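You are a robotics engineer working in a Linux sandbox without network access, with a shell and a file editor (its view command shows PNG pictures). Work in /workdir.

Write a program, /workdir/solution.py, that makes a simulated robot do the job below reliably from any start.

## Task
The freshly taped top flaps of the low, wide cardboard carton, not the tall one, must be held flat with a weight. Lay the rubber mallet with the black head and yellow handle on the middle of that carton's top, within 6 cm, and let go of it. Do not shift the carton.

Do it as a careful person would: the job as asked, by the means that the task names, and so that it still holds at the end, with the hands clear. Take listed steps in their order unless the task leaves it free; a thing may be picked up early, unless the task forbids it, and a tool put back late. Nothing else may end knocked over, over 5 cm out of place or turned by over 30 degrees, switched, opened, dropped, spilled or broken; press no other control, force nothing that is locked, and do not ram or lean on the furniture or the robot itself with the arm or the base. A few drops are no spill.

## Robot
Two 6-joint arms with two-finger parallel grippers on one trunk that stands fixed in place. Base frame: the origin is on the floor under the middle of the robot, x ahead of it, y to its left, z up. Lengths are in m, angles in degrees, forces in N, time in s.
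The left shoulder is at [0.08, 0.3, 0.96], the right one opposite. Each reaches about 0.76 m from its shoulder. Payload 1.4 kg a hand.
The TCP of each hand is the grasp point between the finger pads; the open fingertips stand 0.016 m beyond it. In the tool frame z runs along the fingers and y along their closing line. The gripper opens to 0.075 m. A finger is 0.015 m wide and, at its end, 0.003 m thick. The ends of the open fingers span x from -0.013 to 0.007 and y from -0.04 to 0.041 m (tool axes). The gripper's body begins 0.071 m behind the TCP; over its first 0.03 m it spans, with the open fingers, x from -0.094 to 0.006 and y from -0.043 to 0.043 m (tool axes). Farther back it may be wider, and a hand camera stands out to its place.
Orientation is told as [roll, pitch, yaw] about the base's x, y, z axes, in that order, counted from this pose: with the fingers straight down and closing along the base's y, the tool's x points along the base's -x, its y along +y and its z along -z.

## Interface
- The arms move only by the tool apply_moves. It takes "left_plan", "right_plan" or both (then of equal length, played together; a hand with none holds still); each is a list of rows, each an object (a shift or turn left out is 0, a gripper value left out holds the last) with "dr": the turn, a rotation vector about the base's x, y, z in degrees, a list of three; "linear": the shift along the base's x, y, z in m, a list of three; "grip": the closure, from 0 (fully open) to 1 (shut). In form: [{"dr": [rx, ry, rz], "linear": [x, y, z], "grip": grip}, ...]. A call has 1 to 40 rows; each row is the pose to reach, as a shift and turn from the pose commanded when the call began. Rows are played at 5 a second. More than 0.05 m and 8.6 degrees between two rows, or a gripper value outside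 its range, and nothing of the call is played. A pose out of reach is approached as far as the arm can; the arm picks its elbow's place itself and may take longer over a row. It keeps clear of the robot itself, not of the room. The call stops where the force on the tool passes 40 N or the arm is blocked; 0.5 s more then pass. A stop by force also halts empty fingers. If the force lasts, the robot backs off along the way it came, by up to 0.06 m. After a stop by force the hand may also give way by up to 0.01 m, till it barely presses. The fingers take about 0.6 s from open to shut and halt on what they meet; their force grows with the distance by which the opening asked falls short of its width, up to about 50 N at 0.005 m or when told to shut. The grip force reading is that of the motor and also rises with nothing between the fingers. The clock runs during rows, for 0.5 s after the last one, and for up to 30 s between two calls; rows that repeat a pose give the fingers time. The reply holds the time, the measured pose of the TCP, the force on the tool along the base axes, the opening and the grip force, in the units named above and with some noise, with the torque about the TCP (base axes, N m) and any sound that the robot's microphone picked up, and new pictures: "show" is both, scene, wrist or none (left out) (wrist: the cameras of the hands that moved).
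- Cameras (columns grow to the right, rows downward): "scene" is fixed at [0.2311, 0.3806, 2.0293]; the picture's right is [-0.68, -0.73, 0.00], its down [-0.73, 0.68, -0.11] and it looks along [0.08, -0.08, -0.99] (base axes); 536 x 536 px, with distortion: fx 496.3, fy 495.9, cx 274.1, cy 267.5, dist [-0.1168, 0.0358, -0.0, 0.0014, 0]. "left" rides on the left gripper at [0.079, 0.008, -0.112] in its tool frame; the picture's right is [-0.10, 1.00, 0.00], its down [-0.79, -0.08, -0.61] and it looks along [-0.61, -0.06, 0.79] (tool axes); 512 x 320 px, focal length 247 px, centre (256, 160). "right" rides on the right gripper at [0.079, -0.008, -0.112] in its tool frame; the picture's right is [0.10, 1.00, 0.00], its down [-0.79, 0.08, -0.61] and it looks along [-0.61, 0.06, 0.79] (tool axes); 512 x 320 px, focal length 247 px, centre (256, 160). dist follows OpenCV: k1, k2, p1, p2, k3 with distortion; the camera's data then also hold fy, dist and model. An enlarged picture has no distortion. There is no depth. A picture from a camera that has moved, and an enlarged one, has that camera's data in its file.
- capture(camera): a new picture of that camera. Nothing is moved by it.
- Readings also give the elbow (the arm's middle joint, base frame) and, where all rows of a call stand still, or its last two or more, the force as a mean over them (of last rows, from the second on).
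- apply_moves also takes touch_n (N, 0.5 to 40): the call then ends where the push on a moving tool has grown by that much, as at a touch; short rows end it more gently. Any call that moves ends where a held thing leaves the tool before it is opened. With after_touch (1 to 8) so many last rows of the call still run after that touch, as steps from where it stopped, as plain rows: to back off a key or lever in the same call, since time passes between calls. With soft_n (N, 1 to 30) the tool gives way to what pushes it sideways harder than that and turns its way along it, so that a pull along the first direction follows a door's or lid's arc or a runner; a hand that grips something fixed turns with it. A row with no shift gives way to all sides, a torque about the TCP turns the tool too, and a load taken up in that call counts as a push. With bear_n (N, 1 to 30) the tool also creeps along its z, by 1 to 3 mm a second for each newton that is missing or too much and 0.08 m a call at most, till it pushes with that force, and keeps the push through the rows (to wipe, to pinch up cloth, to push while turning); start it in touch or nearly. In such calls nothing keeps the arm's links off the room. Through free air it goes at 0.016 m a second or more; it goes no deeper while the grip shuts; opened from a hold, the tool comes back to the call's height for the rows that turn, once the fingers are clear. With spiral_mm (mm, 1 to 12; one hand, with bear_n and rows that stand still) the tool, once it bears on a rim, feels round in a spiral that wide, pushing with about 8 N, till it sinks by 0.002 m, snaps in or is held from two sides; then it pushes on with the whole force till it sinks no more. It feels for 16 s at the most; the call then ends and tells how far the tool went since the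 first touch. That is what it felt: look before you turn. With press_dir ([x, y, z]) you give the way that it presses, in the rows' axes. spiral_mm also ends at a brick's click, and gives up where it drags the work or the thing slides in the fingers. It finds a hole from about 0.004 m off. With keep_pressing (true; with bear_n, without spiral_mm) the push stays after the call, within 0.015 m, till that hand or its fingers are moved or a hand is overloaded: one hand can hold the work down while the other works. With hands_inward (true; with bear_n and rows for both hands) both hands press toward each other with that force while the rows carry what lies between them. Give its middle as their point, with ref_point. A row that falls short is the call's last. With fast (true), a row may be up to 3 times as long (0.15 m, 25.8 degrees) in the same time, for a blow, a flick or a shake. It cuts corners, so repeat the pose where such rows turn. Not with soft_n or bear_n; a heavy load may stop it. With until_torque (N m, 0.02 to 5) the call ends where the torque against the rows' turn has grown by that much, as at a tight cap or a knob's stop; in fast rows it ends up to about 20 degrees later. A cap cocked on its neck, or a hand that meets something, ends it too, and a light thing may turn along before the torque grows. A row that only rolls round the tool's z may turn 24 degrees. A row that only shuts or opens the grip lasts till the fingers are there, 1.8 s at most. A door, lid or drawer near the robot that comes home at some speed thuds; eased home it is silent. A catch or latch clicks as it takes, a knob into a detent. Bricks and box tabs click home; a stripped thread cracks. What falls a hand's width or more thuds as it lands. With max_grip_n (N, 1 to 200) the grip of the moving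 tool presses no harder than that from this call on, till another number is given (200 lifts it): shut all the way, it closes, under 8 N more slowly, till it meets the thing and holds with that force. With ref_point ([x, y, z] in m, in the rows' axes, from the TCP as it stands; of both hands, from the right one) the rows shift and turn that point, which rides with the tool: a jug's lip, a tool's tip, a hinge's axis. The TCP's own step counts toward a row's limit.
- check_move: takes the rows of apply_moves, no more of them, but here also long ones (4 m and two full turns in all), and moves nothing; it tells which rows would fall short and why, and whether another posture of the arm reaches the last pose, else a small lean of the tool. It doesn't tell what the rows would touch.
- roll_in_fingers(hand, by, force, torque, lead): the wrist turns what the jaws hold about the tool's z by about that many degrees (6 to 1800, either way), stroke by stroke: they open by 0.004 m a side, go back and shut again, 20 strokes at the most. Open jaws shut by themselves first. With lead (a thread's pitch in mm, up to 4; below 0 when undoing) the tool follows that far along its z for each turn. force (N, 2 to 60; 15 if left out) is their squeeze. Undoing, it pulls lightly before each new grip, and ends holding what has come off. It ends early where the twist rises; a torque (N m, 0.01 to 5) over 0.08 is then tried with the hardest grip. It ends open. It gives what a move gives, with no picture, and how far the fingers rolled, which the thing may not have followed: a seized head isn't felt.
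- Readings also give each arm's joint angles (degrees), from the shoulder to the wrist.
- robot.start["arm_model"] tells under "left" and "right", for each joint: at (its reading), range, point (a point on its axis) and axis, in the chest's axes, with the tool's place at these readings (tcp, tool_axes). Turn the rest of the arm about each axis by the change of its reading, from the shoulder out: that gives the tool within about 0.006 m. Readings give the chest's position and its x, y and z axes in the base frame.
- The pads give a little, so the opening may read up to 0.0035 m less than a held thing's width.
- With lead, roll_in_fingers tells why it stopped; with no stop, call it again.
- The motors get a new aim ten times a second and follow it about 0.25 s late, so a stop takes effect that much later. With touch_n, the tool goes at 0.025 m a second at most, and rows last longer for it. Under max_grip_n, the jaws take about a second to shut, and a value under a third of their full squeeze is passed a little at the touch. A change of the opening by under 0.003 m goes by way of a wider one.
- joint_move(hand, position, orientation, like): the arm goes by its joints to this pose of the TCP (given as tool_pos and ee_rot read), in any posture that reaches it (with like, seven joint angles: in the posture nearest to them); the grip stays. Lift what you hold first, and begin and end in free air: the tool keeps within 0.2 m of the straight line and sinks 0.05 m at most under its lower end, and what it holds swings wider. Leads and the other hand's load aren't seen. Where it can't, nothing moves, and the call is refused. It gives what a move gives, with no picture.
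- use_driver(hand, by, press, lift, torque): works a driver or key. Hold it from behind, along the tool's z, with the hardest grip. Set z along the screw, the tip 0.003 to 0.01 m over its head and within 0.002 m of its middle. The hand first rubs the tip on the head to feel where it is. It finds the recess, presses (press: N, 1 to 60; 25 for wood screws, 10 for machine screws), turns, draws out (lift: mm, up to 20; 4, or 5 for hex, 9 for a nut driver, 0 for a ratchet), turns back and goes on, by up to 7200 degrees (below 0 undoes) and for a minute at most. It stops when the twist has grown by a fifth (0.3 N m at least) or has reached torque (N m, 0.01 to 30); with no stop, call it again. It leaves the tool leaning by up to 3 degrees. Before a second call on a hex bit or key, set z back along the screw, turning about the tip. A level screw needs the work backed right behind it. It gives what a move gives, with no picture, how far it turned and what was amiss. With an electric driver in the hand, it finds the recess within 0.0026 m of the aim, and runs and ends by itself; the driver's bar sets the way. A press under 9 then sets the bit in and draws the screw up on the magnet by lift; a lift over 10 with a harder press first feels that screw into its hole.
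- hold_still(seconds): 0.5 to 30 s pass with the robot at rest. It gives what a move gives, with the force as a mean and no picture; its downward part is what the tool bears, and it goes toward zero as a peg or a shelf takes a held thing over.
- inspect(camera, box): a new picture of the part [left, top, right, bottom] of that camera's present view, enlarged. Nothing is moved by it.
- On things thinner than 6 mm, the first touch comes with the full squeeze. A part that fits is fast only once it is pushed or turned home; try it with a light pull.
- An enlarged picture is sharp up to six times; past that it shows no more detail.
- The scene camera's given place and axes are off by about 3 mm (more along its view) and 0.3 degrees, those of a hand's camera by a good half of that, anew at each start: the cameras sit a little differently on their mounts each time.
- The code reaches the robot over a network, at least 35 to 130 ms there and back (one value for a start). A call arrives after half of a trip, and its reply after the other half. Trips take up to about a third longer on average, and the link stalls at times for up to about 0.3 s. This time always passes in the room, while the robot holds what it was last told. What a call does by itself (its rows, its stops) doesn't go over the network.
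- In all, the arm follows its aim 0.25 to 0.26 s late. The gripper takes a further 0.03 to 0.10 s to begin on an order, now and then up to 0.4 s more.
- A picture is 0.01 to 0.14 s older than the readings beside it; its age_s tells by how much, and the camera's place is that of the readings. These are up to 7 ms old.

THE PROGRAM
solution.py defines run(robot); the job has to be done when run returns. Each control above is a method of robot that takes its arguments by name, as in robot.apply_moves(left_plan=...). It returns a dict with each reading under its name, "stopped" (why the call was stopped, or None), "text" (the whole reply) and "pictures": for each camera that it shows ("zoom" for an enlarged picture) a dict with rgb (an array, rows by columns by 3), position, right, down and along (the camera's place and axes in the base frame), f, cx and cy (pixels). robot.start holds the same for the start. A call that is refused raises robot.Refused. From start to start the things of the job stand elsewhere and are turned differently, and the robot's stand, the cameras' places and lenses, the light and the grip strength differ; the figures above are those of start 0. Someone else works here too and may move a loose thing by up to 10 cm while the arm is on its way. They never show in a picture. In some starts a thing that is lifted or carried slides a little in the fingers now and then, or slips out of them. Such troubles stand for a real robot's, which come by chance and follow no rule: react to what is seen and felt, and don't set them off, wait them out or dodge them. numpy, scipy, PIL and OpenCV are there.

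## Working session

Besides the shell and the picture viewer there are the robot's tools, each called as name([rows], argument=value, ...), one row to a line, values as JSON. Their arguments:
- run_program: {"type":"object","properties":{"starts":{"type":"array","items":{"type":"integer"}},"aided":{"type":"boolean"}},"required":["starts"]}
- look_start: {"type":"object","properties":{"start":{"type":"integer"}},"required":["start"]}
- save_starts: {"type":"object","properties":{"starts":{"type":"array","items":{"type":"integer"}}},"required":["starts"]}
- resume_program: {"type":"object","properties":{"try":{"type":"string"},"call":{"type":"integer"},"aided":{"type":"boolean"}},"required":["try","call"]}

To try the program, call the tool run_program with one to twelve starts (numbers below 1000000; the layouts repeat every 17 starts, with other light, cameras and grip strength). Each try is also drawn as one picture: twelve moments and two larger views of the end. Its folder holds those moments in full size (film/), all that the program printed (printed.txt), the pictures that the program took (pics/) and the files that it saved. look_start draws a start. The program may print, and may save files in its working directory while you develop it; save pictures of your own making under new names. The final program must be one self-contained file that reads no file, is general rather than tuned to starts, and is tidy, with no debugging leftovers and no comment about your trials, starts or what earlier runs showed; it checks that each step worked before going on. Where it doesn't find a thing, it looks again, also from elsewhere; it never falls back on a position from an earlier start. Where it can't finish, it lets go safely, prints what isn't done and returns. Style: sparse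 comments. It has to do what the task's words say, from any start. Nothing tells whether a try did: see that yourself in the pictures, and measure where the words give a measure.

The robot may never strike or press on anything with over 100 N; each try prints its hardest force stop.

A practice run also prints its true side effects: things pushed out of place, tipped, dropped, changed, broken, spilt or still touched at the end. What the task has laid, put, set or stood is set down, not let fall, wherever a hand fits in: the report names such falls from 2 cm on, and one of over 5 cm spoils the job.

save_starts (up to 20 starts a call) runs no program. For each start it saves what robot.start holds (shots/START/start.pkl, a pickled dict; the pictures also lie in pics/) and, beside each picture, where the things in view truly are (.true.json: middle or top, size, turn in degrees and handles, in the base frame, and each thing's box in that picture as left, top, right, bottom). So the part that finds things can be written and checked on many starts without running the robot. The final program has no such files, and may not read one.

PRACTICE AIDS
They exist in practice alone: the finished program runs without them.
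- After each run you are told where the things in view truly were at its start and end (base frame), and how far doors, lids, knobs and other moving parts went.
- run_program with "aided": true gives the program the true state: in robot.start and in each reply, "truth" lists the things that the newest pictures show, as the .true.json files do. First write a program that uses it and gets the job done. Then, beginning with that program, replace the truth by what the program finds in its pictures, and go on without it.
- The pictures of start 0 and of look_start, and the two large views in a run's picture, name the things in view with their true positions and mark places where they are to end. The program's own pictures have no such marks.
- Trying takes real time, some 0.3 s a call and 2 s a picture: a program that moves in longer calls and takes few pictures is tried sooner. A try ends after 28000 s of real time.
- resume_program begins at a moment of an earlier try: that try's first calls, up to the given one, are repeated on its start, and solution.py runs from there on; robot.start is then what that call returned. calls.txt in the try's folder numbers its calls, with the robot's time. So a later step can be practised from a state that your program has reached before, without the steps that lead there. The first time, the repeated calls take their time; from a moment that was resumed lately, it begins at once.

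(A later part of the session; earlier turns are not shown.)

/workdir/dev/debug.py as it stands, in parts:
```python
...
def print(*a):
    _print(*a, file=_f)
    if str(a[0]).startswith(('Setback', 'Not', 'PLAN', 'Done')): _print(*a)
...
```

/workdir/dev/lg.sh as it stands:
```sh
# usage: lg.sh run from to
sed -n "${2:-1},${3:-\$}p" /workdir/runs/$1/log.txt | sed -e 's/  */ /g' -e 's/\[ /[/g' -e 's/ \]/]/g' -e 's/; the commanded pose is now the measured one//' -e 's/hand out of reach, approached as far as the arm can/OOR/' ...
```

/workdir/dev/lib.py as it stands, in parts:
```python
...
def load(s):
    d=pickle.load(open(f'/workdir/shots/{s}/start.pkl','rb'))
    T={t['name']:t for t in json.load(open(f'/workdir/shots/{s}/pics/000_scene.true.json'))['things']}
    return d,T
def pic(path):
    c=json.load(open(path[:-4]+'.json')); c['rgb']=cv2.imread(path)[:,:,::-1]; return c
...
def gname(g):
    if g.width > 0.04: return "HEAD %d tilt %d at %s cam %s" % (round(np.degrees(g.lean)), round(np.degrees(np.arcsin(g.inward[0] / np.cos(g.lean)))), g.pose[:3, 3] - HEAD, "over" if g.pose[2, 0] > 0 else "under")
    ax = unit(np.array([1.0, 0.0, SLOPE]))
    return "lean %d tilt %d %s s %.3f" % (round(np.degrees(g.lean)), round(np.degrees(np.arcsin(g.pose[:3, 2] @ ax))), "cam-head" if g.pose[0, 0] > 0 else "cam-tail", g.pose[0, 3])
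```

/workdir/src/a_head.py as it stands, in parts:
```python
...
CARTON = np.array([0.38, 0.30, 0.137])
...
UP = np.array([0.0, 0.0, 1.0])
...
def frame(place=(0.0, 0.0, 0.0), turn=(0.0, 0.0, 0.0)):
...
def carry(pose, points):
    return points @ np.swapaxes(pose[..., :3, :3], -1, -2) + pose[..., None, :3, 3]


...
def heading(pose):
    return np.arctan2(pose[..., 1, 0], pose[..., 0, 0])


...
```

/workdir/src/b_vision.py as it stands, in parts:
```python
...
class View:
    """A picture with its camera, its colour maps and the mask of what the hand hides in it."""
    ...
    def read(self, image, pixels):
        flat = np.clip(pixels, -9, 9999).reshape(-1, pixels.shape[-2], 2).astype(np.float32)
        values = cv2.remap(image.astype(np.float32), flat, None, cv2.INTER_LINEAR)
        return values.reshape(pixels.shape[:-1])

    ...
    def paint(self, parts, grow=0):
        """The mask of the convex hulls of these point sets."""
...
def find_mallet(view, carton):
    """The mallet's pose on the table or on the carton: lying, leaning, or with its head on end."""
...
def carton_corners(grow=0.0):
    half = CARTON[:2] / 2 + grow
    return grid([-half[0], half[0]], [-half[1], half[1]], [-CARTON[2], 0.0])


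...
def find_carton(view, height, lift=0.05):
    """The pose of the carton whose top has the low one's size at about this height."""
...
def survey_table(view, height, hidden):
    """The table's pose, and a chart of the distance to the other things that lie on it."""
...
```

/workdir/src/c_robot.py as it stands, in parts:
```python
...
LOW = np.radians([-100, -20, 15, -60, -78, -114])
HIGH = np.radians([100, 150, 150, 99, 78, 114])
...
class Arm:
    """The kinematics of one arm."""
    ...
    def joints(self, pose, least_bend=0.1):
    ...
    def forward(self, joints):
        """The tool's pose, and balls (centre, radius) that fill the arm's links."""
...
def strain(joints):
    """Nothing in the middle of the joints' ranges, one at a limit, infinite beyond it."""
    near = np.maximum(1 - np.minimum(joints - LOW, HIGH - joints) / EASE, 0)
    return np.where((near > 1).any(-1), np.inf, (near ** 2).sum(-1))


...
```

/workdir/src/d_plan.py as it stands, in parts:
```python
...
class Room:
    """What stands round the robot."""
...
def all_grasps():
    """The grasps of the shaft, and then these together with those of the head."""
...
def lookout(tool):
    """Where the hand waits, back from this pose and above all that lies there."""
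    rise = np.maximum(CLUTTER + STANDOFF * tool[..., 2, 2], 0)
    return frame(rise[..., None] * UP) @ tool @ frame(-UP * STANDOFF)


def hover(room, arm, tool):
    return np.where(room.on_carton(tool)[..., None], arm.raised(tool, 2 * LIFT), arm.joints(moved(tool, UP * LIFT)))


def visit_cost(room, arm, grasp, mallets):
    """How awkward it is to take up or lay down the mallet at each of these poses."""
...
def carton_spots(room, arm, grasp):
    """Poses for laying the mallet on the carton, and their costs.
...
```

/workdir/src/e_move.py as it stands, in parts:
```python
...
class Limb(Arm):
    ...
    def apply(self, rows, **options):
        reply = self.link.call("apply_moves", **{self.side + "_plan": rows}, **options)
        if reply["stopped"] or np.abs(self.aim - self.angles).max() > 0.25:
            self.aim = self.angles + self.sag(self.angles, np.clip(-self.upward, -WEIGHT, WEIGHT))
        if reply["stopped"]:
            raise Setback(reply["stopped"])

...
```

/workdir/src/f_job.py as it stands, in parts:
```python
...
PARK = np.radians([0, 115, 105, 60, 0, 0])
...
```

View /workdir/runs/037_start49/film.png

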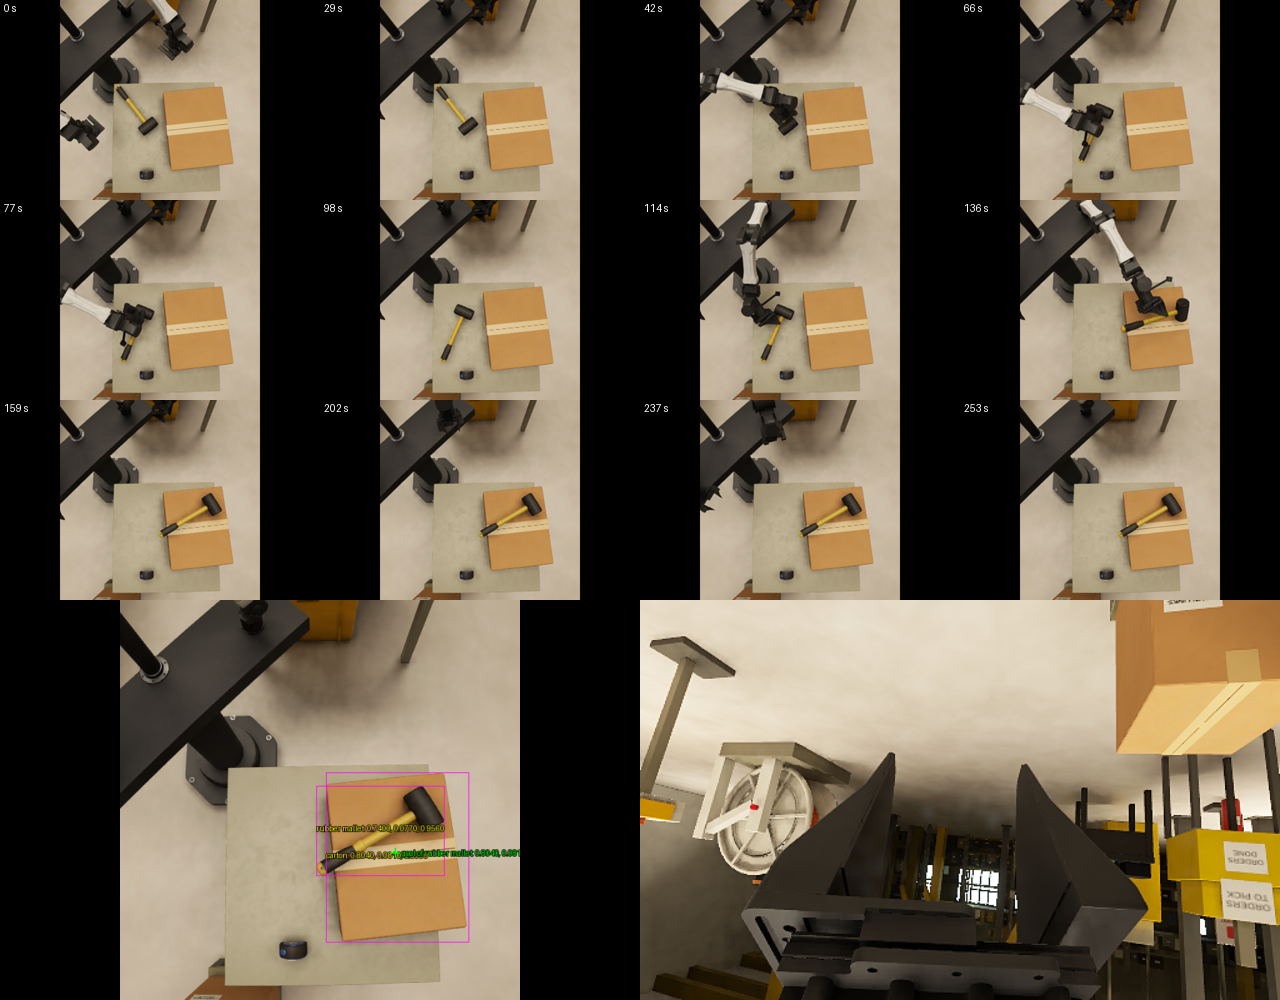

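```bash
cd /workdir && cat > dev/t24.py <<'E'
exec(open('dev/lib.py').read())
d,T=load(int(sys.argv[1]))
arms=[Arm(d,s) for s in ('left','right')]
v=View(pic('runs/037_start49/pics/'+sorted(p.split('/')[-1] for p in glob.glob('runs/037_start49/pics/*_scene.png'))[-1]))
c=find_carton(v,0.93); m=find_mallet(v,c)
hid=v.paint([carry(c,carton_corners())],4)
tb=survey_table(v,c[2,3]-CARTON[2],hid)
room=Room(c,tb,m,{a:PARK+np.radians([35*a.outward,0,0,0,0,0]) for a in arms})
print(c[:3,3],m[:3,3],np.degrees(heading(m)))
G=all_grasps()[1]
for a in arms:
    rows=[]
    for g in G:
        tool=m@g.pose
        J=np.stack([a.joints(tool), a.joints(lookout(tool)), hover(room, a, tool)])
        st=strain(J); t=visit_cost(room,a,g,m[None])[0]
        if np.isfinite(st[0]): print(a.side,gname(g),'own %.1f'%g.cost,st,'take %.1f'%t,'lay %.1f'%carton_spots(room,a,g)[1].min(),np.degrees(J[0]).round())
pickle.dump((c,tb,m),open('/tmp/r49.pkl','wb'))
E
ls shots | tr '\n' ' '; python3 dev/t24.py 15
```

```text
0 1 10 11 12 13 14 15 16 17 18 19 2 20 206 21 211 22 23 24 25 26 27 28 29 3 30 31 32 33 34 35 36 37 38 39 4 40 41 42 43 44 45 46 47 48 49 5 50 51 52 53 54 55 56 6 7 8 9 [0.811 0.08  0.924] [0.747 0.075 0.925] 74.09354401329274
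```

```bash
cd /workdir && cat > dev/pivot.py <<'E'
# tilt of the mallet just before it is opened, and change in hand, against grasp
import re,sys,glob,numpy as np
from scipy.spatial.transform import Rotation as R
out=[]
for d in sorted(glob.glob('runs/0*')):
    if int(d[5:8])<int(sys.argv[1]): continue
    try: L=open(d+'/log.txt').read().split('\n')
    except: continue
    plan=None;tool=None;seq=[]
    def flush():
        if plan and len(seq)>2 and plan[0]=='lean':
            p0=seq[0][0]
            dv=[np.linalg.norm(p-p0) for p,_,_ in seq]
            out.append((abs(int(plan[1])),0.097-float(plan[6]),int(plan[3]),plan[4],d[5:],max(dv),seq[0][1],min(s[1] for s in seq),np.round(np.array(dv[:6])*1000).astype(int)))
    for l in L:
        if l.startswith('PLAN'): flush(); plan=l.split()[2:]; seq=[]; done=False
        m=re.search(r'-> \[(.*?)\] \[(.*?)\] F \[(.*?)\] gap (\S+) G (\S+)',l)
        if m:
            tool=(np.array(m.group(1).split(),float)/1000,R.from_euler('xyz',np.array(m.group(2).split(),float),degrees=True),float(m.group(4)),float(m.group(5)),int(m.group(3).split()[2]))
        if 'T rub' in l and tool and .012<tool[2]<.028 and tool[3]>20:
            c=np.array(eval(re.search(r'\[.*?\]',l).group()))
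            if not seq or tool[4]<-1: seq.append((tool[1].inv().apply(c-tool[0]),tool[2],0))
    flush()
out.sort(key=lambda r:(r[0],round(r[1],3)))
import itertools
for k,g in itertools.groupby(out,key=lambda r:(r[0],round(r[1],3))):
    g=list(g); print('lean',k[0],'step',k[1],'n',len(g),'shift mm',sorted(int(1000*r[5]) for r in g),[r[4] for r in g if r[5]>0.025])
E
python3 dev/pivot.py 14
```

```text
lean 0 step 0.008 n 3 shift mm [8, 11, 11] []
lean 0 step 0.012 n 1 shift mm [13] []
lean 0 step 0.014 n 1 shift mm [4] []
lean 0 step 0.022 n 9 shift mm [2, 3, 4, 4, 4, 5, 6, 7, 8] []
lean 0 step 0.028 n 2 shift mm [8, 9] []
lean 12 step 0.01 n 5 shift mm [4, 5, 6, 16, 19] []
lean 12 step 0.012 n 5 shift mm [5, 7, 16, 19, 19] []
lean 12 step 0.016 n 2 shift mm [8, 15] []
lean 12 step 0.022 n 6 shift mm [6, 7, 7, 9, 13, 21] []
lean 12 step 0.024 n 5 shift mm [3, 3, 4, 5, 5] []
lean 24 step 0.01 n 5 shift mm [10, 15, 16, 19, 19] []
lean 24 step 0.012 n 1 shift mm [15] []
lean 24 step 0.026 n 1 shift mm [5] []
lean 24 step 0.028 n 9 shift mm [4, 4, 5, 7, 8, 9, 15, 16, 16] []
lean 34 step 0.01 n 7 shift mm [4, 5, 13, 15, 18, 18, 19] []
lean 34 step 0.012 n 1 shift mm [8] []
lean 34 step 0.014 n 6 shift mm [5, 6, 6, 8, 29, 29] ['031_start12', '037_start12']
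lean 34 step 0.016 n 5 shift mm [11, 13, 13, 13, 14] []
lean 34 step 0.02 n 3 shift mm [4, 6, 9] []
lean 34 step 0.032 n 1 shift mm [17] []
lean 44 step 0.01 n 2 shift mm [12, 13] []
lean 44 step 0.012 n 2 shift mm [9, 12] []
lean 44 step 0.014 n 4 shift mm [5, 9, 13, 14] []
lean 44 step 0.016 n 10 shift mm [3, 3, 4, 4, 4, 4, 5, 5, 5, 9] []
lean 44 step 0.022 n 6 shift mm [6, 6, 8, 10, 11, 36] ['019_start16']
lean 54 step 0.01 n 22 shift mm [3, 3, 4, 4, 4, 4, 5, 5, 5, 5, 5, 6, 6, 6, 6, 6, 7, 7, 7, 7, 8, 31] ['030_start111']
lean 54 step 0.012 n 2 shift mm [5, 10] []
lean 54 step 0.016 n 9 shift mm [4, 4, 5, 5, 6, 6, 7, 7, 8] []
lean 54 step 0.022 n 17 shift mm [2, 4, 5, 5, 6, 6, 6, 6, 6, 6, 6, 6, 6, 7, 7, 7, 8] []
lean 54 step 0.032 n 3 shift mm [4, 10, 19] []
```

```bash
cd /workdir && for r in 014 015 016 017 018 019 020 022 023 024 025 027 028 029 030 031 033 037; do python3 dev/rep.py $r 2>/dev/null; done > /tmp/allrep.txt; wc -l /tmp/allrep.txt; python3 - <<'E'
import re
n=0
for l in open('/tmp/allrep.txt'):
    for z,t in re.findall(r"'z(\S+) t(\d+)'",l):
        n+=1
        if int(t)>9: print(l.split()[0],z,t)
print(n)
E
ls runs/037_start49/film; sed -n 48,60p runs/037_start49/calls.txt
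```

```text
140 /tmp/allrep.txt
016_start16 0.827 102
017_start16 0.940 173
018_start49 0.978 124
019_start16 0.830 41
019_start16 0.942 169
019_start42 0.941 173
019_start51 0.958 125
019_start54 0.960 12
023_start32 0.940 173
025_start16 0.826 19
025_start16 0.831 47
025_start50 0.960 12
030_start111 0.964 34
030_start32 0.813 176
030_start32 0.940 173
037_start11 0.828 23
037_start49 0.995 53
149
00_0s.png
01_29s.png
02_42s.png
03_66s.png
04_77s.png
05_98s.png
06_114s.png
07_136s.png
08_159s.png
09_202s.png
10_237s.png
11_253s.png
48 116.8 s apply_moves
49 116.8 s capture
50 118.2 s apply_moves
51 119.8 s apply_moves
52 121.0 s apply_moves
53 124.4 s apply_moves
54 129.1 s apply_moves
55 132.3 s apply_moves
56 136.3 s apply_moves
57 136.4 s capture
58 141.2 s apply_moves
59 143.5 s apply_moves
60 145.1 s apply_moves
```

```bash
cd /workdir && for r in 018_start49 019_start51 030_start111; do echo == $r; grep -n "PLAN\|Setback\|Done\|Not done" runs/$r/log.txt; sh dev/lg.sh $r | grep -B1 "T rub" | grep -v "^--" | cut -c1-130 | tail -34; done
```

```text
== 018_start49
7:PLAN right lean 0 tilt 28 cam-tail s 0.075 cost 14.5 roll 0 [ 0.518 -0.102  0.787] 108
50:PLAN left lean -54 tilt -18 cam-head s 0.075 cost 8.9 roll 10 [0.787 0.086 0.928] 92
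74:Setback: stopped in row 9 (left hand): the held thing left the tool; the commanded pose is now the measured one
84:PLAN left lean 44 tilt -18 cam-head s 0.075 cost 12.1 roll 20 [0.796 0.099 0.932] -129
133:Done: the mallet lies 2.5 cm from the middle of the low carton's top.
 25 t69 r n5 [0 0 0] [0 0 0] -> [498 -31 813] [-1 -32 108] F [5 0 3] gap 0.023 lag [-6 -3 -9] q [0.5 -0.4 0.8 0.3 -1.5 -0.4] 
 T rub [0.528, -0.104, 0.819] yaw 110.0 tilt 0 z [0.79, 0.848]
 48 t117 l n14 [10 -7 107] [-3 -5 1] -> [509 -36 870] [54 -9 -85] F [0 0 -7] gap 0.0173 lag [11 -5 44] q [0. 2.9 -1.5 -1.9 2.5 1.]
 T rub [0.538, -0.096, 0.863] yaw 104.0 tilt 53 z [0.8, 0.925]
 49 t121 l n9 [68 -60 71] [2 -3 -25] -> [574 -95 970] [60 -10 -106] F [0 -1 1] gap 0.0 lag [14 -6 15] q [1.3 -1.1 -3.9 0.4 -3.8 4.
 T rub [0.569, -0.161, 0.826] yaw 102.0 tilt 84 z [0.752, 0.9]
 50 t123 l n2 [0 0 0] [0 0 0] -> [574 -95 970] [60 -10 -106] F [2 -2 2] gap 0.0502 lag [0 0 0] q [-0. 0.1 0.1 -0.2 -0. -0.] 
 T rub [0.575, -0.16, 0.825] yaw 101.0 tilt 94 z [0.75, 0.899]
 51 t125 l n8 [-23 2 19] [0 0 0] -> [551 -92 978] [60 -10 -106] F [6 -6 0] gap 0.0502 lag [-1 -1 11] q [-0.3 0.8 -0.1 -0.3 0.7 -0.
 T rub [0.574, -0.16, 0.825] yaw 101.0 tilt 92 z [0.752, 0.898]
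 70 t165 l n2 [0 0 0] [0 0 0] -> [560 -90 831] [42 -5 -93] F [-4 4 1] gap 0.0206 lag [1 2 -2] q [0.1 0.4 1.3 -1.1 0.3 0.3] 
 T rub [0.572, -0.161, 0.825] yaw 102.0 tilt 90 z [0.753, 0.897]
 71 t168 l n12 [4 2 81] [-1 -3 0] -> [552 -82 865] [40 -3 -93] F [9 -9 -5] gap 0.0233 lag [13 -4 45] q [-0. 1.1 -4.8 -0.1 2.5 1.1]
 T rub [0.553, -0.155, 0.857] yaw 87.0 tilt 130 z [0.795, 0.92]
 72 t169 l n5 [5 -6 38] [-4 -5 1] -> [559 -88 898] [44 -6 -92] F [-7 9 -6] gap 0.0233 lag [11 -4 51] q [-0.3 2.6 -1.9 -2.7 3.5 1.1
 T rub [0.563, -0.16, 0.895] yaw 88.0 tilt 126 z [0.824, 0.966]
 73 t178 l n30 [-5 -9 36] [-76 41 44] -> [554 -91 933] [-31 -31 1] F [9 -6 -3] gap 0.0233 lag [11 -11 52] q [0. 1.8 -4. -1.8 -0.7 
 T rub [0.615, -0.099, 0.958] yaw 179.0 tilt 143 z [0.836, 1.08]
 74 t181 l n11 [72 40 71] [-26 7 22] -> [627 -54 990] [-53 -18 36] F [-12 5 -9] gap 0.0233 lag [10 -7 65] q [-0. 0.4 -7.2 -1.3 -0.
 T rub [0.684, -0.025, 1.004] yaw -145.0 tilt 134 z [0.9, 1.109]
 75 t184 l n12 [112 106 29] [-24 -1 25] -> [745 46 1024] [-68 -2 67] F [8 -2 -3] gap 0.0233 lag [5 -2 60] q [0.1 1.6 -2.3 -5.2 -0.
 T rub [0.778, 0.103, 1.021] yaw -114.0 tilt 121 z [0.955, 1.088]
 76 capture scene
 T rub [0.778, 0.103, 1.021] yaw -114.0 tilt 121 z [0.954, 1.087]
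 77 t188 l n15 [0 0 -82] [2 7 0] -> [744 45 988] [-68 0 66] F [7 -2 1] gap 0.0233 lag [4 -1 14] q [-0.2 -0.3 -2. -0.6 1. -0.1] 
 T rub [0.779, 0.104, 0.985] yaw -115.0 tilt 121 z [0.924, 1.046]
 78 t191 l n10 [-11 5 -49] [5 10 0] -> [746 47 985] [-65 0 67] F [-10 3 0] gap 0.0233 lag [-8 2 -32] q [-0.2 -3. -4.1 7. 0.6 2.3] 
 T rub [0.779, 0.105, 0.984] yaw -113.0 tilt 123 z [0.924, 1.044]
 79 t193 l n5 [0 0 0] [0 0 0] -> [745 48 984] [-64 0 68] F [1 -1 2] gap 0.0242 lag [-7 1 -31] q [-0.1 -2.9 -3.4 5.8 0.4 2.3] 
 T rub [0.778, 0.108, 0.98] yaw -113.0 tilt 124 z [0.919, 1.041]
 80 t194 l n2 [2 -1 6] [0 -1 0] -> [747 47 983] [-65 -1 68] F [11 -2 1] gap 0.0241 lag [-7 2 -25] q [-0.1 -2.4 -3.7 6.3 0.1 2.1] 
 T rub [0.782, 0.107, 0.978] yaw -114.0 tilt 124 z [0.914, 1.041]
 81 t195 l n2 [0 0 0] [0 0 0] -> [742 49 970] [-62 -2 67] F [0 -1 0] gap 0.0501 lag [-2 -1 -12] q [-0.2 -2.2 -3.5 3.3 0.2 0.6] 
 T rub [0.804, 0.104, 0.94] yaw -106.0 tilt 173 z [0.89, 0.989]
== 019_start51
7:PLAN left lean 0 tilt 28 cam-tail s 0.075 cost 3.4 roll 0 [0.383 0.535 0.917] 36
13:Setback: the hand's camera does not show the mallet
17:PLAN left lean 0 tilt 28 cam-tail s 0.075 cost 4.1 roll 0 [0.383 0.535 0.917] 36
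39:Setback: stopped in row 9 (left hand): the held thing left the tool; the commanded pose is now the measured one
51:PLAN left lean -24 tilt 28 cam-tail s 0.069 cost 6.2 roll 0 [0.383 0.535 0.917] 36
100:Done: the mallet lies 3.3 cm from the middle of the low carton's top.
 1 t17 l n26 [-322 255 157] [24 -36 63] -> [176 552 1031] [0 -40 65] F [2 2 4] gap 0.0752 lag [-1 1 0] q [0.2 0.4 0.5 -0.6 0.2 0.]
 T rub [0.433, 0.191, 0.819] yaw -7.0 tilt 0 z [0.79, 0.848]
 5 t40 l n26 [288 -370 -168] [-6 9 -72] -> [465 183 867] [0 -31 -6] F [-4 4 1] gap 0.066 lag [-2 -1 -4] q [-0.3 -0.5 0.2 -0.1 0.2 
 T rub [0.457, 0.247, 0.819] yaw -5.0 tilt 0 z [0.79, 0.848]
 20 t74 l n2 [0 0 0] [0 0 0] -> [536 239 810] [-4 -33 1] F [-5 0 1] gap 0.0225 lag [1 -1 -3] q [-0. -0.6 -0.2 -0.5 -0.2 0.2] 
 T rub [0.457, 0.248, 0.819] yaw -5.0 tilt 0 z [0.79, 0.848]
 21 t78 l n13 [15 -3 95] [-1 -6 0] -> [532 238 867] [-4 -32 1] F [1 0 -8] gap 0.0225 lag [21 -4 35] q [0. 2.4 -1.8 -2.3 -0.5 0.3] 
 T rub [0.452, 0.248, 0.875] yaw -5.0 tilt 1 z [0.843, 0.907]
 22 t83 l n9 [-10 71 106] [-5 -3 10] -> [543 303 999] [-11 -40 15] F [0 -1 0] gap 0.0 lag [0 2 9] q [0.5 0.8 -0.7 0.6 -0.6 -0.3] s
 T rub [0.437, 0.317, 0.828] yaw 3.0 tilt 74 z [0.752, 0.905]
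 23 t84 l n2 [0 0 0] [0 0 0] -> [543 303 999] [-11 -40 15] F [0 0 1] gap 0.0659 lag [0 0 0] q [0. -0. -0. 0. -0. 0.] 
 T rub [0.436, 0.323, 0.826] yaw 5.0 tilt 86 z [0.752, 0.899]
 24 t86 l n6 [-7 3 31] [0 -1 0] -> [537 305 1021] [-11 -40 15] F [2 -1 -1] gap 0.0659 lag [-1 1 9] q [0.2 0.7 -0.7 0.5 -0.3 0.5] 
 T rub [0.435, 0.327, 0.825] yaw 6.0 tilt 91 z [0.752, 0.898]
 25 t87 l n4 [-6 3 26] [0 0 0] -> [531 308 1047] [-11 -40 15] F [0 -1 -2] gap 0.0659 lag [-1 1 8] q [0.1 0.7 -0.6 0.5 -0.1 0.3] 
 T rub [0.436, 0.325, 0.825] yaw 5.0 tilt 88 z [0.752, 0.898]
 26 t89 l n4 [-1 2 25] [0 1 1] -> [528 310 1082] [-10 -40 15] F [-5 -1 -4] gap 0.0659 lag [1 1 -2] q [0.2 -0.4 -0.2 0. -0.1 0.2] 
 T rub [0.436, 0.324, 0.825] yaw 5.0 tilt 87 z [0.752, 0.898]
 45 t125 l n11 [3 3 82] [2 -2 1] -> [507 325 884] [71 -22 -16] F [1 0 -8] gap 0.0226 lag [3 6 36] q [0.3 2.6 -1.2 0.3 4.7 0.8] 
 T rub [0.437, 0.326, 0.869] yaw 8.0 tilt 142 z [0.798, 0.939]
 46 t133 l n24 [91 4 109] [-69 -39 0] -> [585 333 983] [-16 -40 48] F [7 0 -6] gap 0.0226 lag [16 2 46] q [0.2 2.8 -1.7 -3.6 0.2 -
 T rub [0.53, 0.291, 0.952] yaw 36.0 tilt 140 z [0.867, 1.038]
 47 t136 l n11 [-67 115 5] [-11 2 -3] -> [524 448 1000] [-26 -30 53] F [2 0 -5] gap 0.0222 lag [10 1 34] q [0.1 2.7 -0.8 -3. -1.2 
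 T rub [0.469, 0.4, 0.981] yaw 37.0 tilt 127 z [0.917, 1.045]
 48 t138 l n12 [-79 135 -11] [7 -5 -6] -> [443 579 1000] [-28 -38 49] F [0 -1 -2] gap 0.0222 lag [13 6 23] q [0.2 0.9 -0.9 -3.8 -2
 T rub [0.388, 0.536, 0.971] yaw 32.0 tilt 126 z [0.884, 1.059]
 50 t142 l n13 [-9 -10 -67] [-9 8 -1] -> [442 580 984] [-31 -34 50] F [-7 -4 7] gap 0.0221 lag [4 -6 -28] q [-0.9 -3.1 0.8 -0.7 0.
 T rub [0.386, 0.539, 0.961] yaw 32.0 tilt 123 z [0.879, 1.044]
 51 t144 l n4 [-13 -3 11] [2 2 2] -> [442 579 985] [-29 -35 49] F [0 2 5] gap 0.0221 lag [-9 -7 -17] q [-0.4 -0.5 1.4 2. 2. -0.2] 
 T rub [0.387, 0.538, 0.96] yaw 32.0 tilt 124 z [0.877, 1.044]
 52 t145 l n5 [0 0 0] [0 0 0] -> [442 578 984] [-29 -35 48] F [2 2 4] gap 0.0227 lag [-9 -6 -17] q [-0.2 -0.6 1.2 1.9 1.8 -0.2] 
 T rub [0.387, 0.536, 0.958] yaw 32.0 tilt 125 z [0.872, 1.044]
 54 t147 l n2 [0 0 0] [0 0 0] -> [438 574 978] [-28 -33 48] F [1 2 1] gap 0.0497 lag [-3 -1 -7] q [-0.1 -0.4 0.4 0.4 0.8 -0.2] 
 T rub [0.396, 0.519, 0.94] yaw 21.0 tilt 173 z [0.89, 0.989]
== 030_start111
7:PLAN left HEAD 6 tilt -20 at [ 0.001 -0.026  0.004] cam over cost 5.9 roll 0 [0.701 0.106 0.922] 180
13:Setback: the hand's camera does not show the mallet
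17:PLAN right lean -54 tilt 0 cam-head s 0.087 cost 5.6 roll 10 [0.691 0.083 0.926] 132
71:Done: the mallet lies 3.5 cm from the middle of the low carton's top.
 1 t14 l n9 [-61 47 141] [2 -41 10] -> [334 347 1031] [-1 -40 10] F [0 0 0] gap 0.0753 lag [0 1 0] q [0.3 0.1 0.1 -0.1 -0.3 0.1] 
 T rub [0.457, -0.202, 0.819] yaw 140.0 tilt 0 z [0.79, 0.848]
 5 t44 l n20 [34 -420 -143] [-39 30 29] -> [365 -69 889] [-20 5 48] F [-2 3 -2] gap 0.0753 lag [2 -3 -1] q [-0.3 -0.6 -0.6 -0.3 0.
 T rub [0.497, -0.143, 0.819] yaw 136.0 tilt 0 z [0.79, 0.848]
 26 t90 r n2 [0 0 0] [0 0 0] -> [442 -77 803] [51 5 -41] F [-2 -2 3] gap 0.0199 lag [0 1 -5] q [0.4 -0.8 -0.3 -0.2 -0.6 -0.3] 
 T rub [0.498, -0.142, 0.82] yaw 136.0 tilt 1 z [0.789, 0.851]
 27 t93 r n10 [15 7 72] [3 -5 1] -> [443 -77 841] [51 5 -41] F [-1 1 -1] gap 0.0205 lag [14 8 28] q [0.2 1.7 -1.2 -3. 1.2 0.6] 
 T rub [0.516, -0.126, 0.838] yaw 140.0 tilt 76 z [0.774, 0.903]
 28 t99 r n17 [110 4 158] [10 -7 -2] -> [559 -72 992] [62 6 -42] F [-10 -2 -5] gap 0.0205 lag [8 6 35] q [0.2 1.1 -1.6 -4.4 1.5 1.
 T rub [0.628, -0.123, 0.991] yaw 139.0 tilt 65 z [0.922, 1.06]
 29 t102 r n9 [68 82 34] [2 0 -8] -> [627 10 1013] [62 6 -51] F [-4 -2 -5] gap 0.0176 lag [7 7 48] q [0.1 1.4 -1.6 -5.6 1.1 1.2] 
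 T rub [0.69, -0.05, 1.011] yaw 131.0 tilt 46 z [0.945, 1.077]
 30 t104 r n10 [-7 135 15] [4 -8 5] -> [625 144 1018] [69 4 -46] F [-10 -6 -5] gap 0.0172 lag [3 7 58] q [0.2 0.9 -2.8 -6.1 1. 0.8
 T rub [0.689, 0.091, 1.02] yaw 135.0 tilt 39 z [0.964, 1.077]
 32 t108 r n12 [14 2 -66] [-2 6 -3] -> [635 147 973] [66 5 -48] F [-1 -2 -1] gap 0.0172 lag [6 6 37] q [0.1 0.8 -0.5 -5.9 0.3 0.9]
 T rub [0.697, 0.089, 0.972] yaw 133.0 tilt 42 z [0.909, 1.035]
 33 t111 r n14 [-16 -12 -75] [-9 10 1] -> [633 144 968] [65 6 -48] F [2 1 3] gap 0.0172 lag [-8 -3 -33] q [0.2 -1.3 0.4 3.8 -0.5 -
 T rub [0.697, 0.088, 0.969] yaw 133.0 tilt 40 z [0.903, 1.034]
 34 t113 r n2 [-1 -1 -9] [-1 1 0] -> [634 144 967] [65 6 -48] F [-9 -5 1] gap 0.0172 lag [-9 -4 -41] q [0.3 -1.4 1.2 3.5 -0.7 -2.1
 T rub [0.698, 0.088, 0.968] yaw 134.0 tilt 39 z [0.902, 1.034]
 35 t114 r n5 [0 0 0] [0 0 0] -> [633 142 964] [65 6 -48] F [0 -1 3] gap 0.0177 lag [-9 -2 -38] q [0.3 -1.6 0.7 3.4 -0.7 -1.5] 
 T rub [0.699, 0.088, 0.964] yaw 136.0 tilt 35 z [0.899, 1.03]
 36 t115 r n2 [2 2 10] [1 -1 0] -> [633 142 964] [65 6 -48] F [-5 -4 2] gap 0.0176 lag [-6 -1 -28] q [0.4 -1.1 0.6 2.2 -0.8 -1.3] 
 T rub [0.699, 0.088, 0.964] yaw 136.0 tilt 34 z [0.899, 1.029]
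 37 t116 r n2 [0 0 0] [0 0 0] -> [629 140 949] [62 5 -48] F [-4 -3 0] gap 0.0496 lag [-2 2 -13] q [0.3 -0.9 0.4 -0.2 -0.4 -0.1] 
 T rub [0.684, 0.076, 0.956] yaw 137.0 tilt 0 z [0.926, 0.985]
 38 t118 r n7 [-14 -19 30] [1 -1 0] -> [615 124 952] [62 5 -48] F [6 4 -1] gap 0.0496 lag [-1 -1 14] q [-0.1 1.4 0.1 0.5 0.4 -0.4]
 T rub [0.683, 0.075, 0.956] yaw 137.0 tilt 0 z [0.926, 0.985]
 39 t120 r n4 [-17 -15 20] [0 0 0] -> [598 108 976] [62 5 -48] F [10 6 0] gap 0.0496 lag [-2 -1 10] q [-0.1 1.2 0.5 -0.2 0.7 -0.6]
 T rub [0.681, 0.075, 0.956] yaw 136.0 tilt 0 z [0.926, 0.985]
 40 t121 r n4 [-8 -7 25] [0 1 0] -> [588 102 999] [61 5 -47] F [1 1 -2] gap 0.0496 lag [0 -1 12] q [-0.1 1. -0.1 -0. 0.3 -0.5] 
 T rub [0.681, 0.074, 0.956] yaw 136.0 tilt 0 z [0.926, 0.985]
```

View /workdir/runs/037_start49/film/07_136s.png

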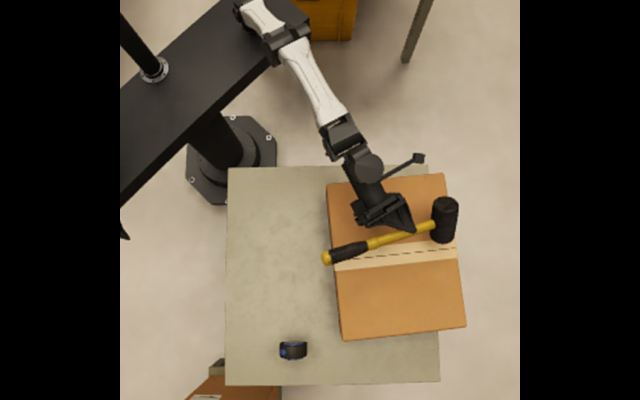

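```bash
cd /workdir && cat > dev/t25.py <<'E'
exec(open('dev/lib.py').read())
d,T=load(15)
arms=[Arm(d,s) for s in ('left','right')]
c,tb,m=pickle.load(open('/tmp/r49.pkl','rb'))
room=Room(c,tb,m,{a:PARK+np.radians([35*a.outward,0,0,0,0,0]) for a in arms})
G=all_grasps()[1]
a=arms[0]
print('links',a.upper,a.lower,a.wrist,a.offset,a.tcp)
rows=[]
for g in G:
    tool=m@g.pose; J=a.joints(tool); err=np.linalg.norm(a.forward(np.clip(J,LOW,HIGH))[0][:3,3]-tool[:3,3])
    rows.append((err,gname(g),np.degrees(J).round()))
for r in sorted(rows,key=lambda r:r[0])[:8]: print('%.4f'%r[0],r[1],r[2])
for p,h in (([0.582,-0.166],108),([0.603,-0.168],110),([0.55,-0.135],108),([0.508,-0.092],108)):
    mm=frame([*p,room.floor],UP*np.radians(h)); print(p)
    for g in G:
        if abs(g.lean)>0.7 and g.width<0.03:
            lay=carton_spots(room,a,g)[1].min()
            if np.isfinite(lay):
                t=visit_cost(room,a,g,mm[None])[0]
                print('   ',gname(g),'own %.1f take %.1f lay %.1f'%(g.cost,t,lay),np.degrees(a.joints(mm@g.pose)).round())
E
python3 dev/t25.py
```

```text
links 0.2640352249227364 0.2522497968284613 0.07406750971199984 0.020000000000000004 [ 0.044 -0.     0.166]
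0.0391 HEAD -42 tilt 10 at [-0.001  0.034  0.008] cam over [  -7.   30.   26.   51.    1. -167.]
0.0427 HEAD -42 tilt 0 at [0.    0.034 0.   ] cam over [  -5.   28.   24.   53.   -7. -172.]
0.0433 HEAD -50 tilt 0 at [0.    0.034 0.008] cam over [  -5.   35.   42.   34.   -8. -173.]
0.0602 HEAD -42 tilt -10 at [0.001 0.032 0.008] cam over [  -3.   23.   12.   61.  -16. -177.]
0.0759 lean -54 tilt 28 cam-tail s 0.061 [-17.  17.   6.  46.  31. -88.]
0.0779 lean -54 tilt -9 cam-head s 0.081 [-13.  18.   6.  48.  -9.  95.]
0.0782 lean -54 tilt 0 cam-head s 0.087 [-15.  17.   6.  47.   1.  93.]
0.0787 lean -54 tilt -18 cam-head s 0.075 [-11.  18.   6.  50. -20.  96.]
[0.582, -0.166]
    lean -54 tilt -28 cam-head s 0.065 own 10.3 take 0.0 lay 4.1 [-49.  23.  47.  14.  29.  53.]
    lean -54 tilt -18 cam-head s 0.075 own 7.4 take 0.0 lay 4.8 [-50.  16.  31.  32.  38.  48.]
    lean -54 tilt -9 cam-head s 0.081 own 6.2 take inf lay 6.9 [-50.   4.   6.  54.  44.  42.]
    lean -44 tilt -28 cam-head s 0.065 own 9.7 take 0.0 lay 5.1 [-47.  22.  38.  30.  22.  47.]
    lean -44 tilt -18 cam-head s 0.075 own 6.8 take inf lay 5.5 [-48.   9.  10.  53.  30.  42.]
    lean -44 tilt -9 cam-head s 0.081 own 5.5 take inf lay 7.7 [-49.   7.   6.  64.  36.  37.]
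    lean -44 tilt 28 cam-tail s 0.063 own 10.1 take inf lay 8.6 [ -50.    6.    6.  112.   49. -178.]
    lean 44 tilt -28 cam-head s 0.065 own 9.7 take inf lay 6.8 [-29.   7.   6. 100. -48.  34.]
    lean 44 tilt -18 cam-head s 0.075 own 6.8 take inf lay 8.6 [-30.   6.   6. 110. -42.  40.]
    lean 44 tilt -9 cam-head s 0.081 own 5.5 take inf lay 11.5 [-31.   6.   6. 117. -36.  45.]
    lean 54 tilt -28 cam-head s 0.065 own 10.3 take inf lay 5.9 [-28.   5.   6. 107. -55.  37.]
    lean 54 tilt -18 cam-head s 0.075 own 7.4 take inf lay 7.5 [-29.   4.   6. 118. -49.  46.]
[0.603, -0.168]
    lean -54 tilt -28 cam-head s 0.065 own 10.3 take 0.0 lay 4.1 [-48.  17.  35.  21.  30.  53.]
    lean -54 tilt -18 cam-head s 0.075 own 7.4 take inf lay 4.8 [-49.   4.   6.  45.  38.  48.]
    lean -54 tilt -9 cam-head s 0.081 own 6.2 take inf lay 6.9 [-49.   4.   6.  55.  45.  41.]
    lean -44 tilt -28 cam-head s 0.065 own 9.7 take 0.7 lay 5.1 [-46.  14.  21.  38.  23.  46.]
    lean -44 tilt -18 cam-head s 0.075 own 6.8 take inf lay 5.5 [-47.   7.   6.  55.  30.  41.]
    lean -44 tilt -9 cam-head s 0.081 own 5.5 take inf lay 7.7 [-48.   7.   6.  64.  36.  36.]
    lean -44 tilt 28 cam-tail s 0.063 own 10.1 take inf lay 8.6 [ -49.    6.    6.  113.   49. -180.]
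    lean 44 tilt -28 cam-head s 0.065 own 9.7 take inf lay 6.8 [-29.   7.   6.  98. -48.  32.]
    lean 44 tilt -18 cam-head s 0.075 own 6.8 take inf lay 8.6 [-29.   6.   6. 109. -42.  39.]
    lean 44 tilt -9 cam-head s 0.081 own 5.5 take inf lay 11.5 [-31.   6.   6. 116. -37.  43.]
    lean 54 tilt -28 cam-head s 0.065 own 10.3 take inf lay 5.9 [-27.   5.   6. 106. -55.  35.]
    lean 54 tilt -18 cam-head s 0.075 own 7.4 take inf lay 7.5 [-28.   4.   6. 117. -49.  44.]
[0.55, -0.135]
    lean -54 tilt -28 cam-head s 0.065 own 10.3 take 0.0 lay 4.1 [-49.  33.  68.   4.  29.  53.]
    lean -54 tilt -18 cam-head s 0.075 own 7.4 take 0.0 lay 4.8 [-50.  29.  57.  19.  38.  48.]
    lean -54 tilt -9 cam-head s 0.081 own 6.2 take 0.0 lay 6.9 [-51.  22.  42.  36.  45.  42.]
    lean -44 tilt -28 cam-head s 0.065 own 9.7 take 0.0 lay 5.1 [-47.  33.  61.  18.  22.  47.]
    lean -44 tilt -18 cam-head s 0.075 own 6.8 take 0.0 lay 5.5 [-48.  28.  49.  33.  30.  42.]
    lean -44 tilt -9 cam-head s 0.081 own 5.5 take 0.1 lay 7.7 [-49.  19.  29.  52.  36.  37.]
    lean -44 tilt 28 cam-tail s 0.063 own 10.1 take inf lay 8.6 [ -51.    6.    6.  113.   49. -179.]
    lean 44 tilt -28 cam-head s 0.065 own 9.7 take inf lay 6.8 [-28.   7.   6. 101. -48.  35.]
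    lean 44 tilt -18 cam-head s 0.075 own 6.8 take inf lay 8.6 [-29.   7.   6. 111. -42.  42.]
    lean 44 tilt -9 cam-head s 0.081 own 5.5 take inf lay 11.5 [-31.   6.   6. 118. -36.  45.]
    lean 54 tilt -28 cam-head s 0.065 own 10.3 take inf lay 5.9 [-27.   5.   6. 109. -54.  39.]
    lean 54 tilt -18 cam-head s 0.075 own 7.4 take inf lay 7.5 [-28.   4.   6. 119. -48.  47.]
[0.508, -0.092]
    lean -54 tilt -28 cam-head s 0.065 own 10.3 take 0.0 lay 4.1 [-50.  43.  89.  -7.  30.  53.]
    lean -54 tilt -18 cam-head s 0.075 own 7.4 take 0.0 lay 4.8 [-51.  40.  81.   7.  38.  47.]
    lean -54 tilt -9 cam-head s 0.081 own 6.2 take 0.0 lay 6.9 [-52.  36.  70.  22.  45.  41.]
    lean -44 tilt -28 cam-head s 0.065 own 9.7 take 0.0 lay 5.1 [-48.  45.  84.   7.  22.  46.]
    lean -44 tilt -18 cam-head s 0.075 own 6.8 take 0.0 lay 5.5 [-49.  41.  75.  21.  30.  42.]
    lean -44 tilt -9 cam-head s 0.081 own 5.5 take 0.0 lay 7.7 [-50.  36.  63.  36.  36.  36.]
    lean -44 tilt 28 cam-tail s 0.063 own 10.1 take inf lay 8.6 [ -51.    7.    6.  114.   49. -180.]
    lean 44 tilt -28 cam-head s 0.065 own 9.7 take inf lay 6.8 [-26.   7.   6. 103. -47.  38.]
    lean 44 tilt -18 cam-head s 0.075 own 6.8 take inf lay 8.6 [-28.   7.   6. 112. -41.  44.]
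    lean 44 tilt -9 cam-head s 0.081 own 5.5 take inf lay 11.5 [-29.   6.   6. 119. -35.  47.]
    lean 54 tilt -28 cam-head s 0.065 own 10.3 take inf lay 5.9 [-25.   5.   6. 111. -54.  42.]
    lean 54 tilt -18 cam-head s 0.075 own 7.4 take inf lay 7.5 [-26.   4.   6. 120. -47.  49.]
```

```bash
cd /workdir && cat > dev/steep.py <<'E'
import re,sys,glob,numpy as np
out=[]
for d in sorted(glob.glob('runs/0*')):
    if int(d[5:8])<16: continue
    try: L=open(d+'/log.txt').read().split('\n')
    except: continue
    recs=[];cur=None
    for l in L:
        if l.startswith('ROOM'): flat=l.endswith('flat')
        if l.startswith('PLAN'): cur=dict(plan=l.split()[2:9],calls=[],flat=flat,d=d[5:],sb=''); recs.append(cur)
        if cur is None: continue
        if l.startswith('Setback'): cur['sb']+=l[9:].replace('stopped in ','')[:48]
        m=re.search(r'F \[(.*?)\] gap (\S+) G (\S+) lag \[(.*?)\]',l)
        if m: cur['calls'].append(dict(F=np.array(m.group(1).split(),int),gap=float(m.group(2)),G=float(m.group(3)),lag=np.array(m.group(4).split(),int),tilt=None))
        if 'T rub' in l and cur['calls']: cur['calls'][-1]['tilt']=int(float(re.search(r'tilt (\S+)',l).group(1)))
    for r in recs:
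        if r['plan'][0]!='lean' or abs(int(r['plan'][1]))<int(sys.argv[1]) or not r['flat']: continue
        C=r['calls']; k=[i for i,c in enumerate(C) if c['G']>20 and .012<c['gap']<.028]
        if not k: continue
        out.append((C[k[0]-1]['F'][2],C[k[0]-1]['lag'][2],r['d'],r['plan'][1],r['plan'][3],[int(C[i]['gap']*1e4) for i in k[:5]],[C[i]['tilt'] for i in k[1:5]],r['sb']))
for o in sorted(out,key=lambda o:-o[1]): print(*o)
E
python3 dev/steep.py 54
```

```text
-1 6 018_start45 -54 -18 [202, 202, 202, 202, 202] [1, 8, 7, 11] 
1 3 019_start16 -54 -9 [203, 203] [1] row 11 (left hand): the held thing left the tool
1 1 030_start32 -54 -9 [199, 205, 205, 197, 196] [172, 174, 171, 169] 
2 0 017_start22 -54 0 [202, 202, 198, 190, 190] [2, 6, 5, 4] 
3 -1 016_start25 54 0 [199, 199, 199, 199, 199] [2, 5, 3, 7] 
4 -1 018_start43 -54 0 [200, 200, 200, 200, 200] [2, 10, 10, 14] 
3 -1 024_start16 -54 -18 [206, 206, 177, 173, 172] [2, 16, 20, 16] 
4 -1 025_start33 -54 -18 [208, 208, 208, 208, 206] [2, 9, 8, 12] 
2 -1 037_start33 -54 -18 [207, 207, 198, 197, 193] [1, 7, 2, 5] 
4 -2 019_start52 54 9 [196, 196, 196, 196, 196] [3, 6, 3, 3] 
2 -2 024_start33 -54 -18 [206, 206] [1] row 15 (right hand): the held thing left the too
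6 -3 019_start42 54 0 [197, 197, 193, 193, 190] [173, 174, 173, 173] 
6 -3 024_start1 54 0 [198, 198, 198, 198, 198] [2, 11, 4, 4] 
0 -3 024_start42 54 0 [200, 200, 200, 200, 200] [2, 7, 3, 5] 
1 -4 016_start16 -54 -9 [200, 200] [171] row 2 (left hand): the held thing left the tool;
4 -4 022_start13 -54 -9 [202, 202, 202, 202, 202] [2, 9, 9, 14] 
1 -4 023_start42 54 0 [199, 199, 196, 196, 196] [2, 5, 1, 4] 
3 -4 024_start25 54 0 [198, 198, 198, 198, 198] [2, 7, 5, 8] 
2 -5 017_start32 -54 -9 [203, 203, 203, 203, 202] [1, 3, 6, 15] 
3 -5 031_start32 -54 -9 [197, 197, 197, 197, 197] [1, 7, 8, 16] 
2 -6 017_start28 -54 -18 [205, 205, 205, 199, 199] [1, 6, 3, 6] 
4 -6 017_start33 -54 -9 [201, 201, 191, 191, 191] [2, 6, 5, 7] 
0 -6 019_start49 -54 -18 [205, 205, 205, 205, 205] [1, 2, 10, 14] 
3 -6 023_start15 -54 -9 [206, 206, 206, 206, 206] [1, 3, 8, 14] 
2 -6 023_start32 -54 -18 [204, 204] [1] row 2 (left hand): the held thing left the tool;
6 -6 030_start111 -54 0 [199, 205, 205, 176, 172] [76, 65, 46, 39] 
1 -7 016_start20 -54 -18 [199, 199, 199, 199, 199] [2, 5, 2, 11] 
6 -7 017_start16 -54 -18 [203] [] row 1 (right hand): the held thing left the tool
2 -7 018_start49 -54 -18 [205, 173] [53] row 9 (left hand): the held thing left the tool;
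1 -7 023_start49 -54 -28 [205, 205, 205, 205, 205] [1, 4, 11, 15] 
2 -7 037_start49 -54 -28 [205, 205, 202, 204, 202] [1, 4, 58, 51] 
1 -8 017_start16 -54 -28 [208, 205, 204, 201, 201] [172, 169, 170, 169] row 11 (left hand): the arm was blocked; the com
1 -8 037_start3 -54 -18 [203, 203, 203, 201, 201] [0, 6, 3, 9] 
1 -9 017_start37 -54 -18 [201, 201, 201, 201, 201] [1, 5, 4, 11] 
2 -9 023_start11 -54 -18 [208, 208, 199, 195, 195] [1, 10, 5, 2] 
2 -9 023_start32 -54 -9 [202, 202, 202] [1, 4] row 9 (left hand): the held thing left the tool;
2 -9 024_start33 -54 -9 [203, 203, 203, 203, 201] [3, 3, 7, 11] 
2 -9 037_start11 -54 -18 [207, 174, 174, 174] [30, 26, 25] the mallet was sliding out of the fingers
2 -10 024_start3 -54 -18 [207, 207, 206, 197, 197] [1, 8, 2, 6] 
4 -10 037_start16 -54 -18 [203, 203, 203, 203, 203] [2, 11, 9, 12] 
9 -11 023_start16 -54 -18 [207, 207, 207, 207, 207] [2, 9, 8, 13] 
3 -13 030_start49 -54 -18 [210, 210, 210, 210, 210] [1, 4, 7, 14] 
6 -14 025_start16 -54 -18 [206, 170, 170, 170] [27, 21, 22] the shaft was sliding out of the fingers
8 -16 019_start42 54 0 [187, 187] [2] row 8 (right hand): the held thing left the tool
7 -22 025_start42 54 0 [189, 189, 189, 189, 189] [1, 5, 2, 5] 
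8 -23 018_start42 54 0 [189, 189, 185, 185, 185] [2, 3, 2, 1] 
5 -33 018_start42 54 0 [199, 199, 199, 199, 199] [4, 2, 8, 5] 
8 -34 019_start16 -54 -18 [201, 196, 196, 196, 172] [160, 173, 174, 168] 
4 -38 018_start42 54 0 [190, 190, 190, 190, 190] [4, 2, 2, 8] 
4 -38 018_start42 54 0 [190, 190, 190, 190, 190] [4, 1, 3, 6] 
5 -40 018_start42 54 0 [190, 190, 190, 190, 190] [4, 2, 4, 5] 
5 -40 018_start42 54 0 [191, 191, 191, 191, 191] [5, 1, 2, 7] 
6 -43 023_start41 54 9 [200, 200, 190, 187, 187] [3, 4, 9, 7] 
5 -45 018_start42 54 0 [189, 189, 189, 189, 189] [4, 0, 4, 5] 
```

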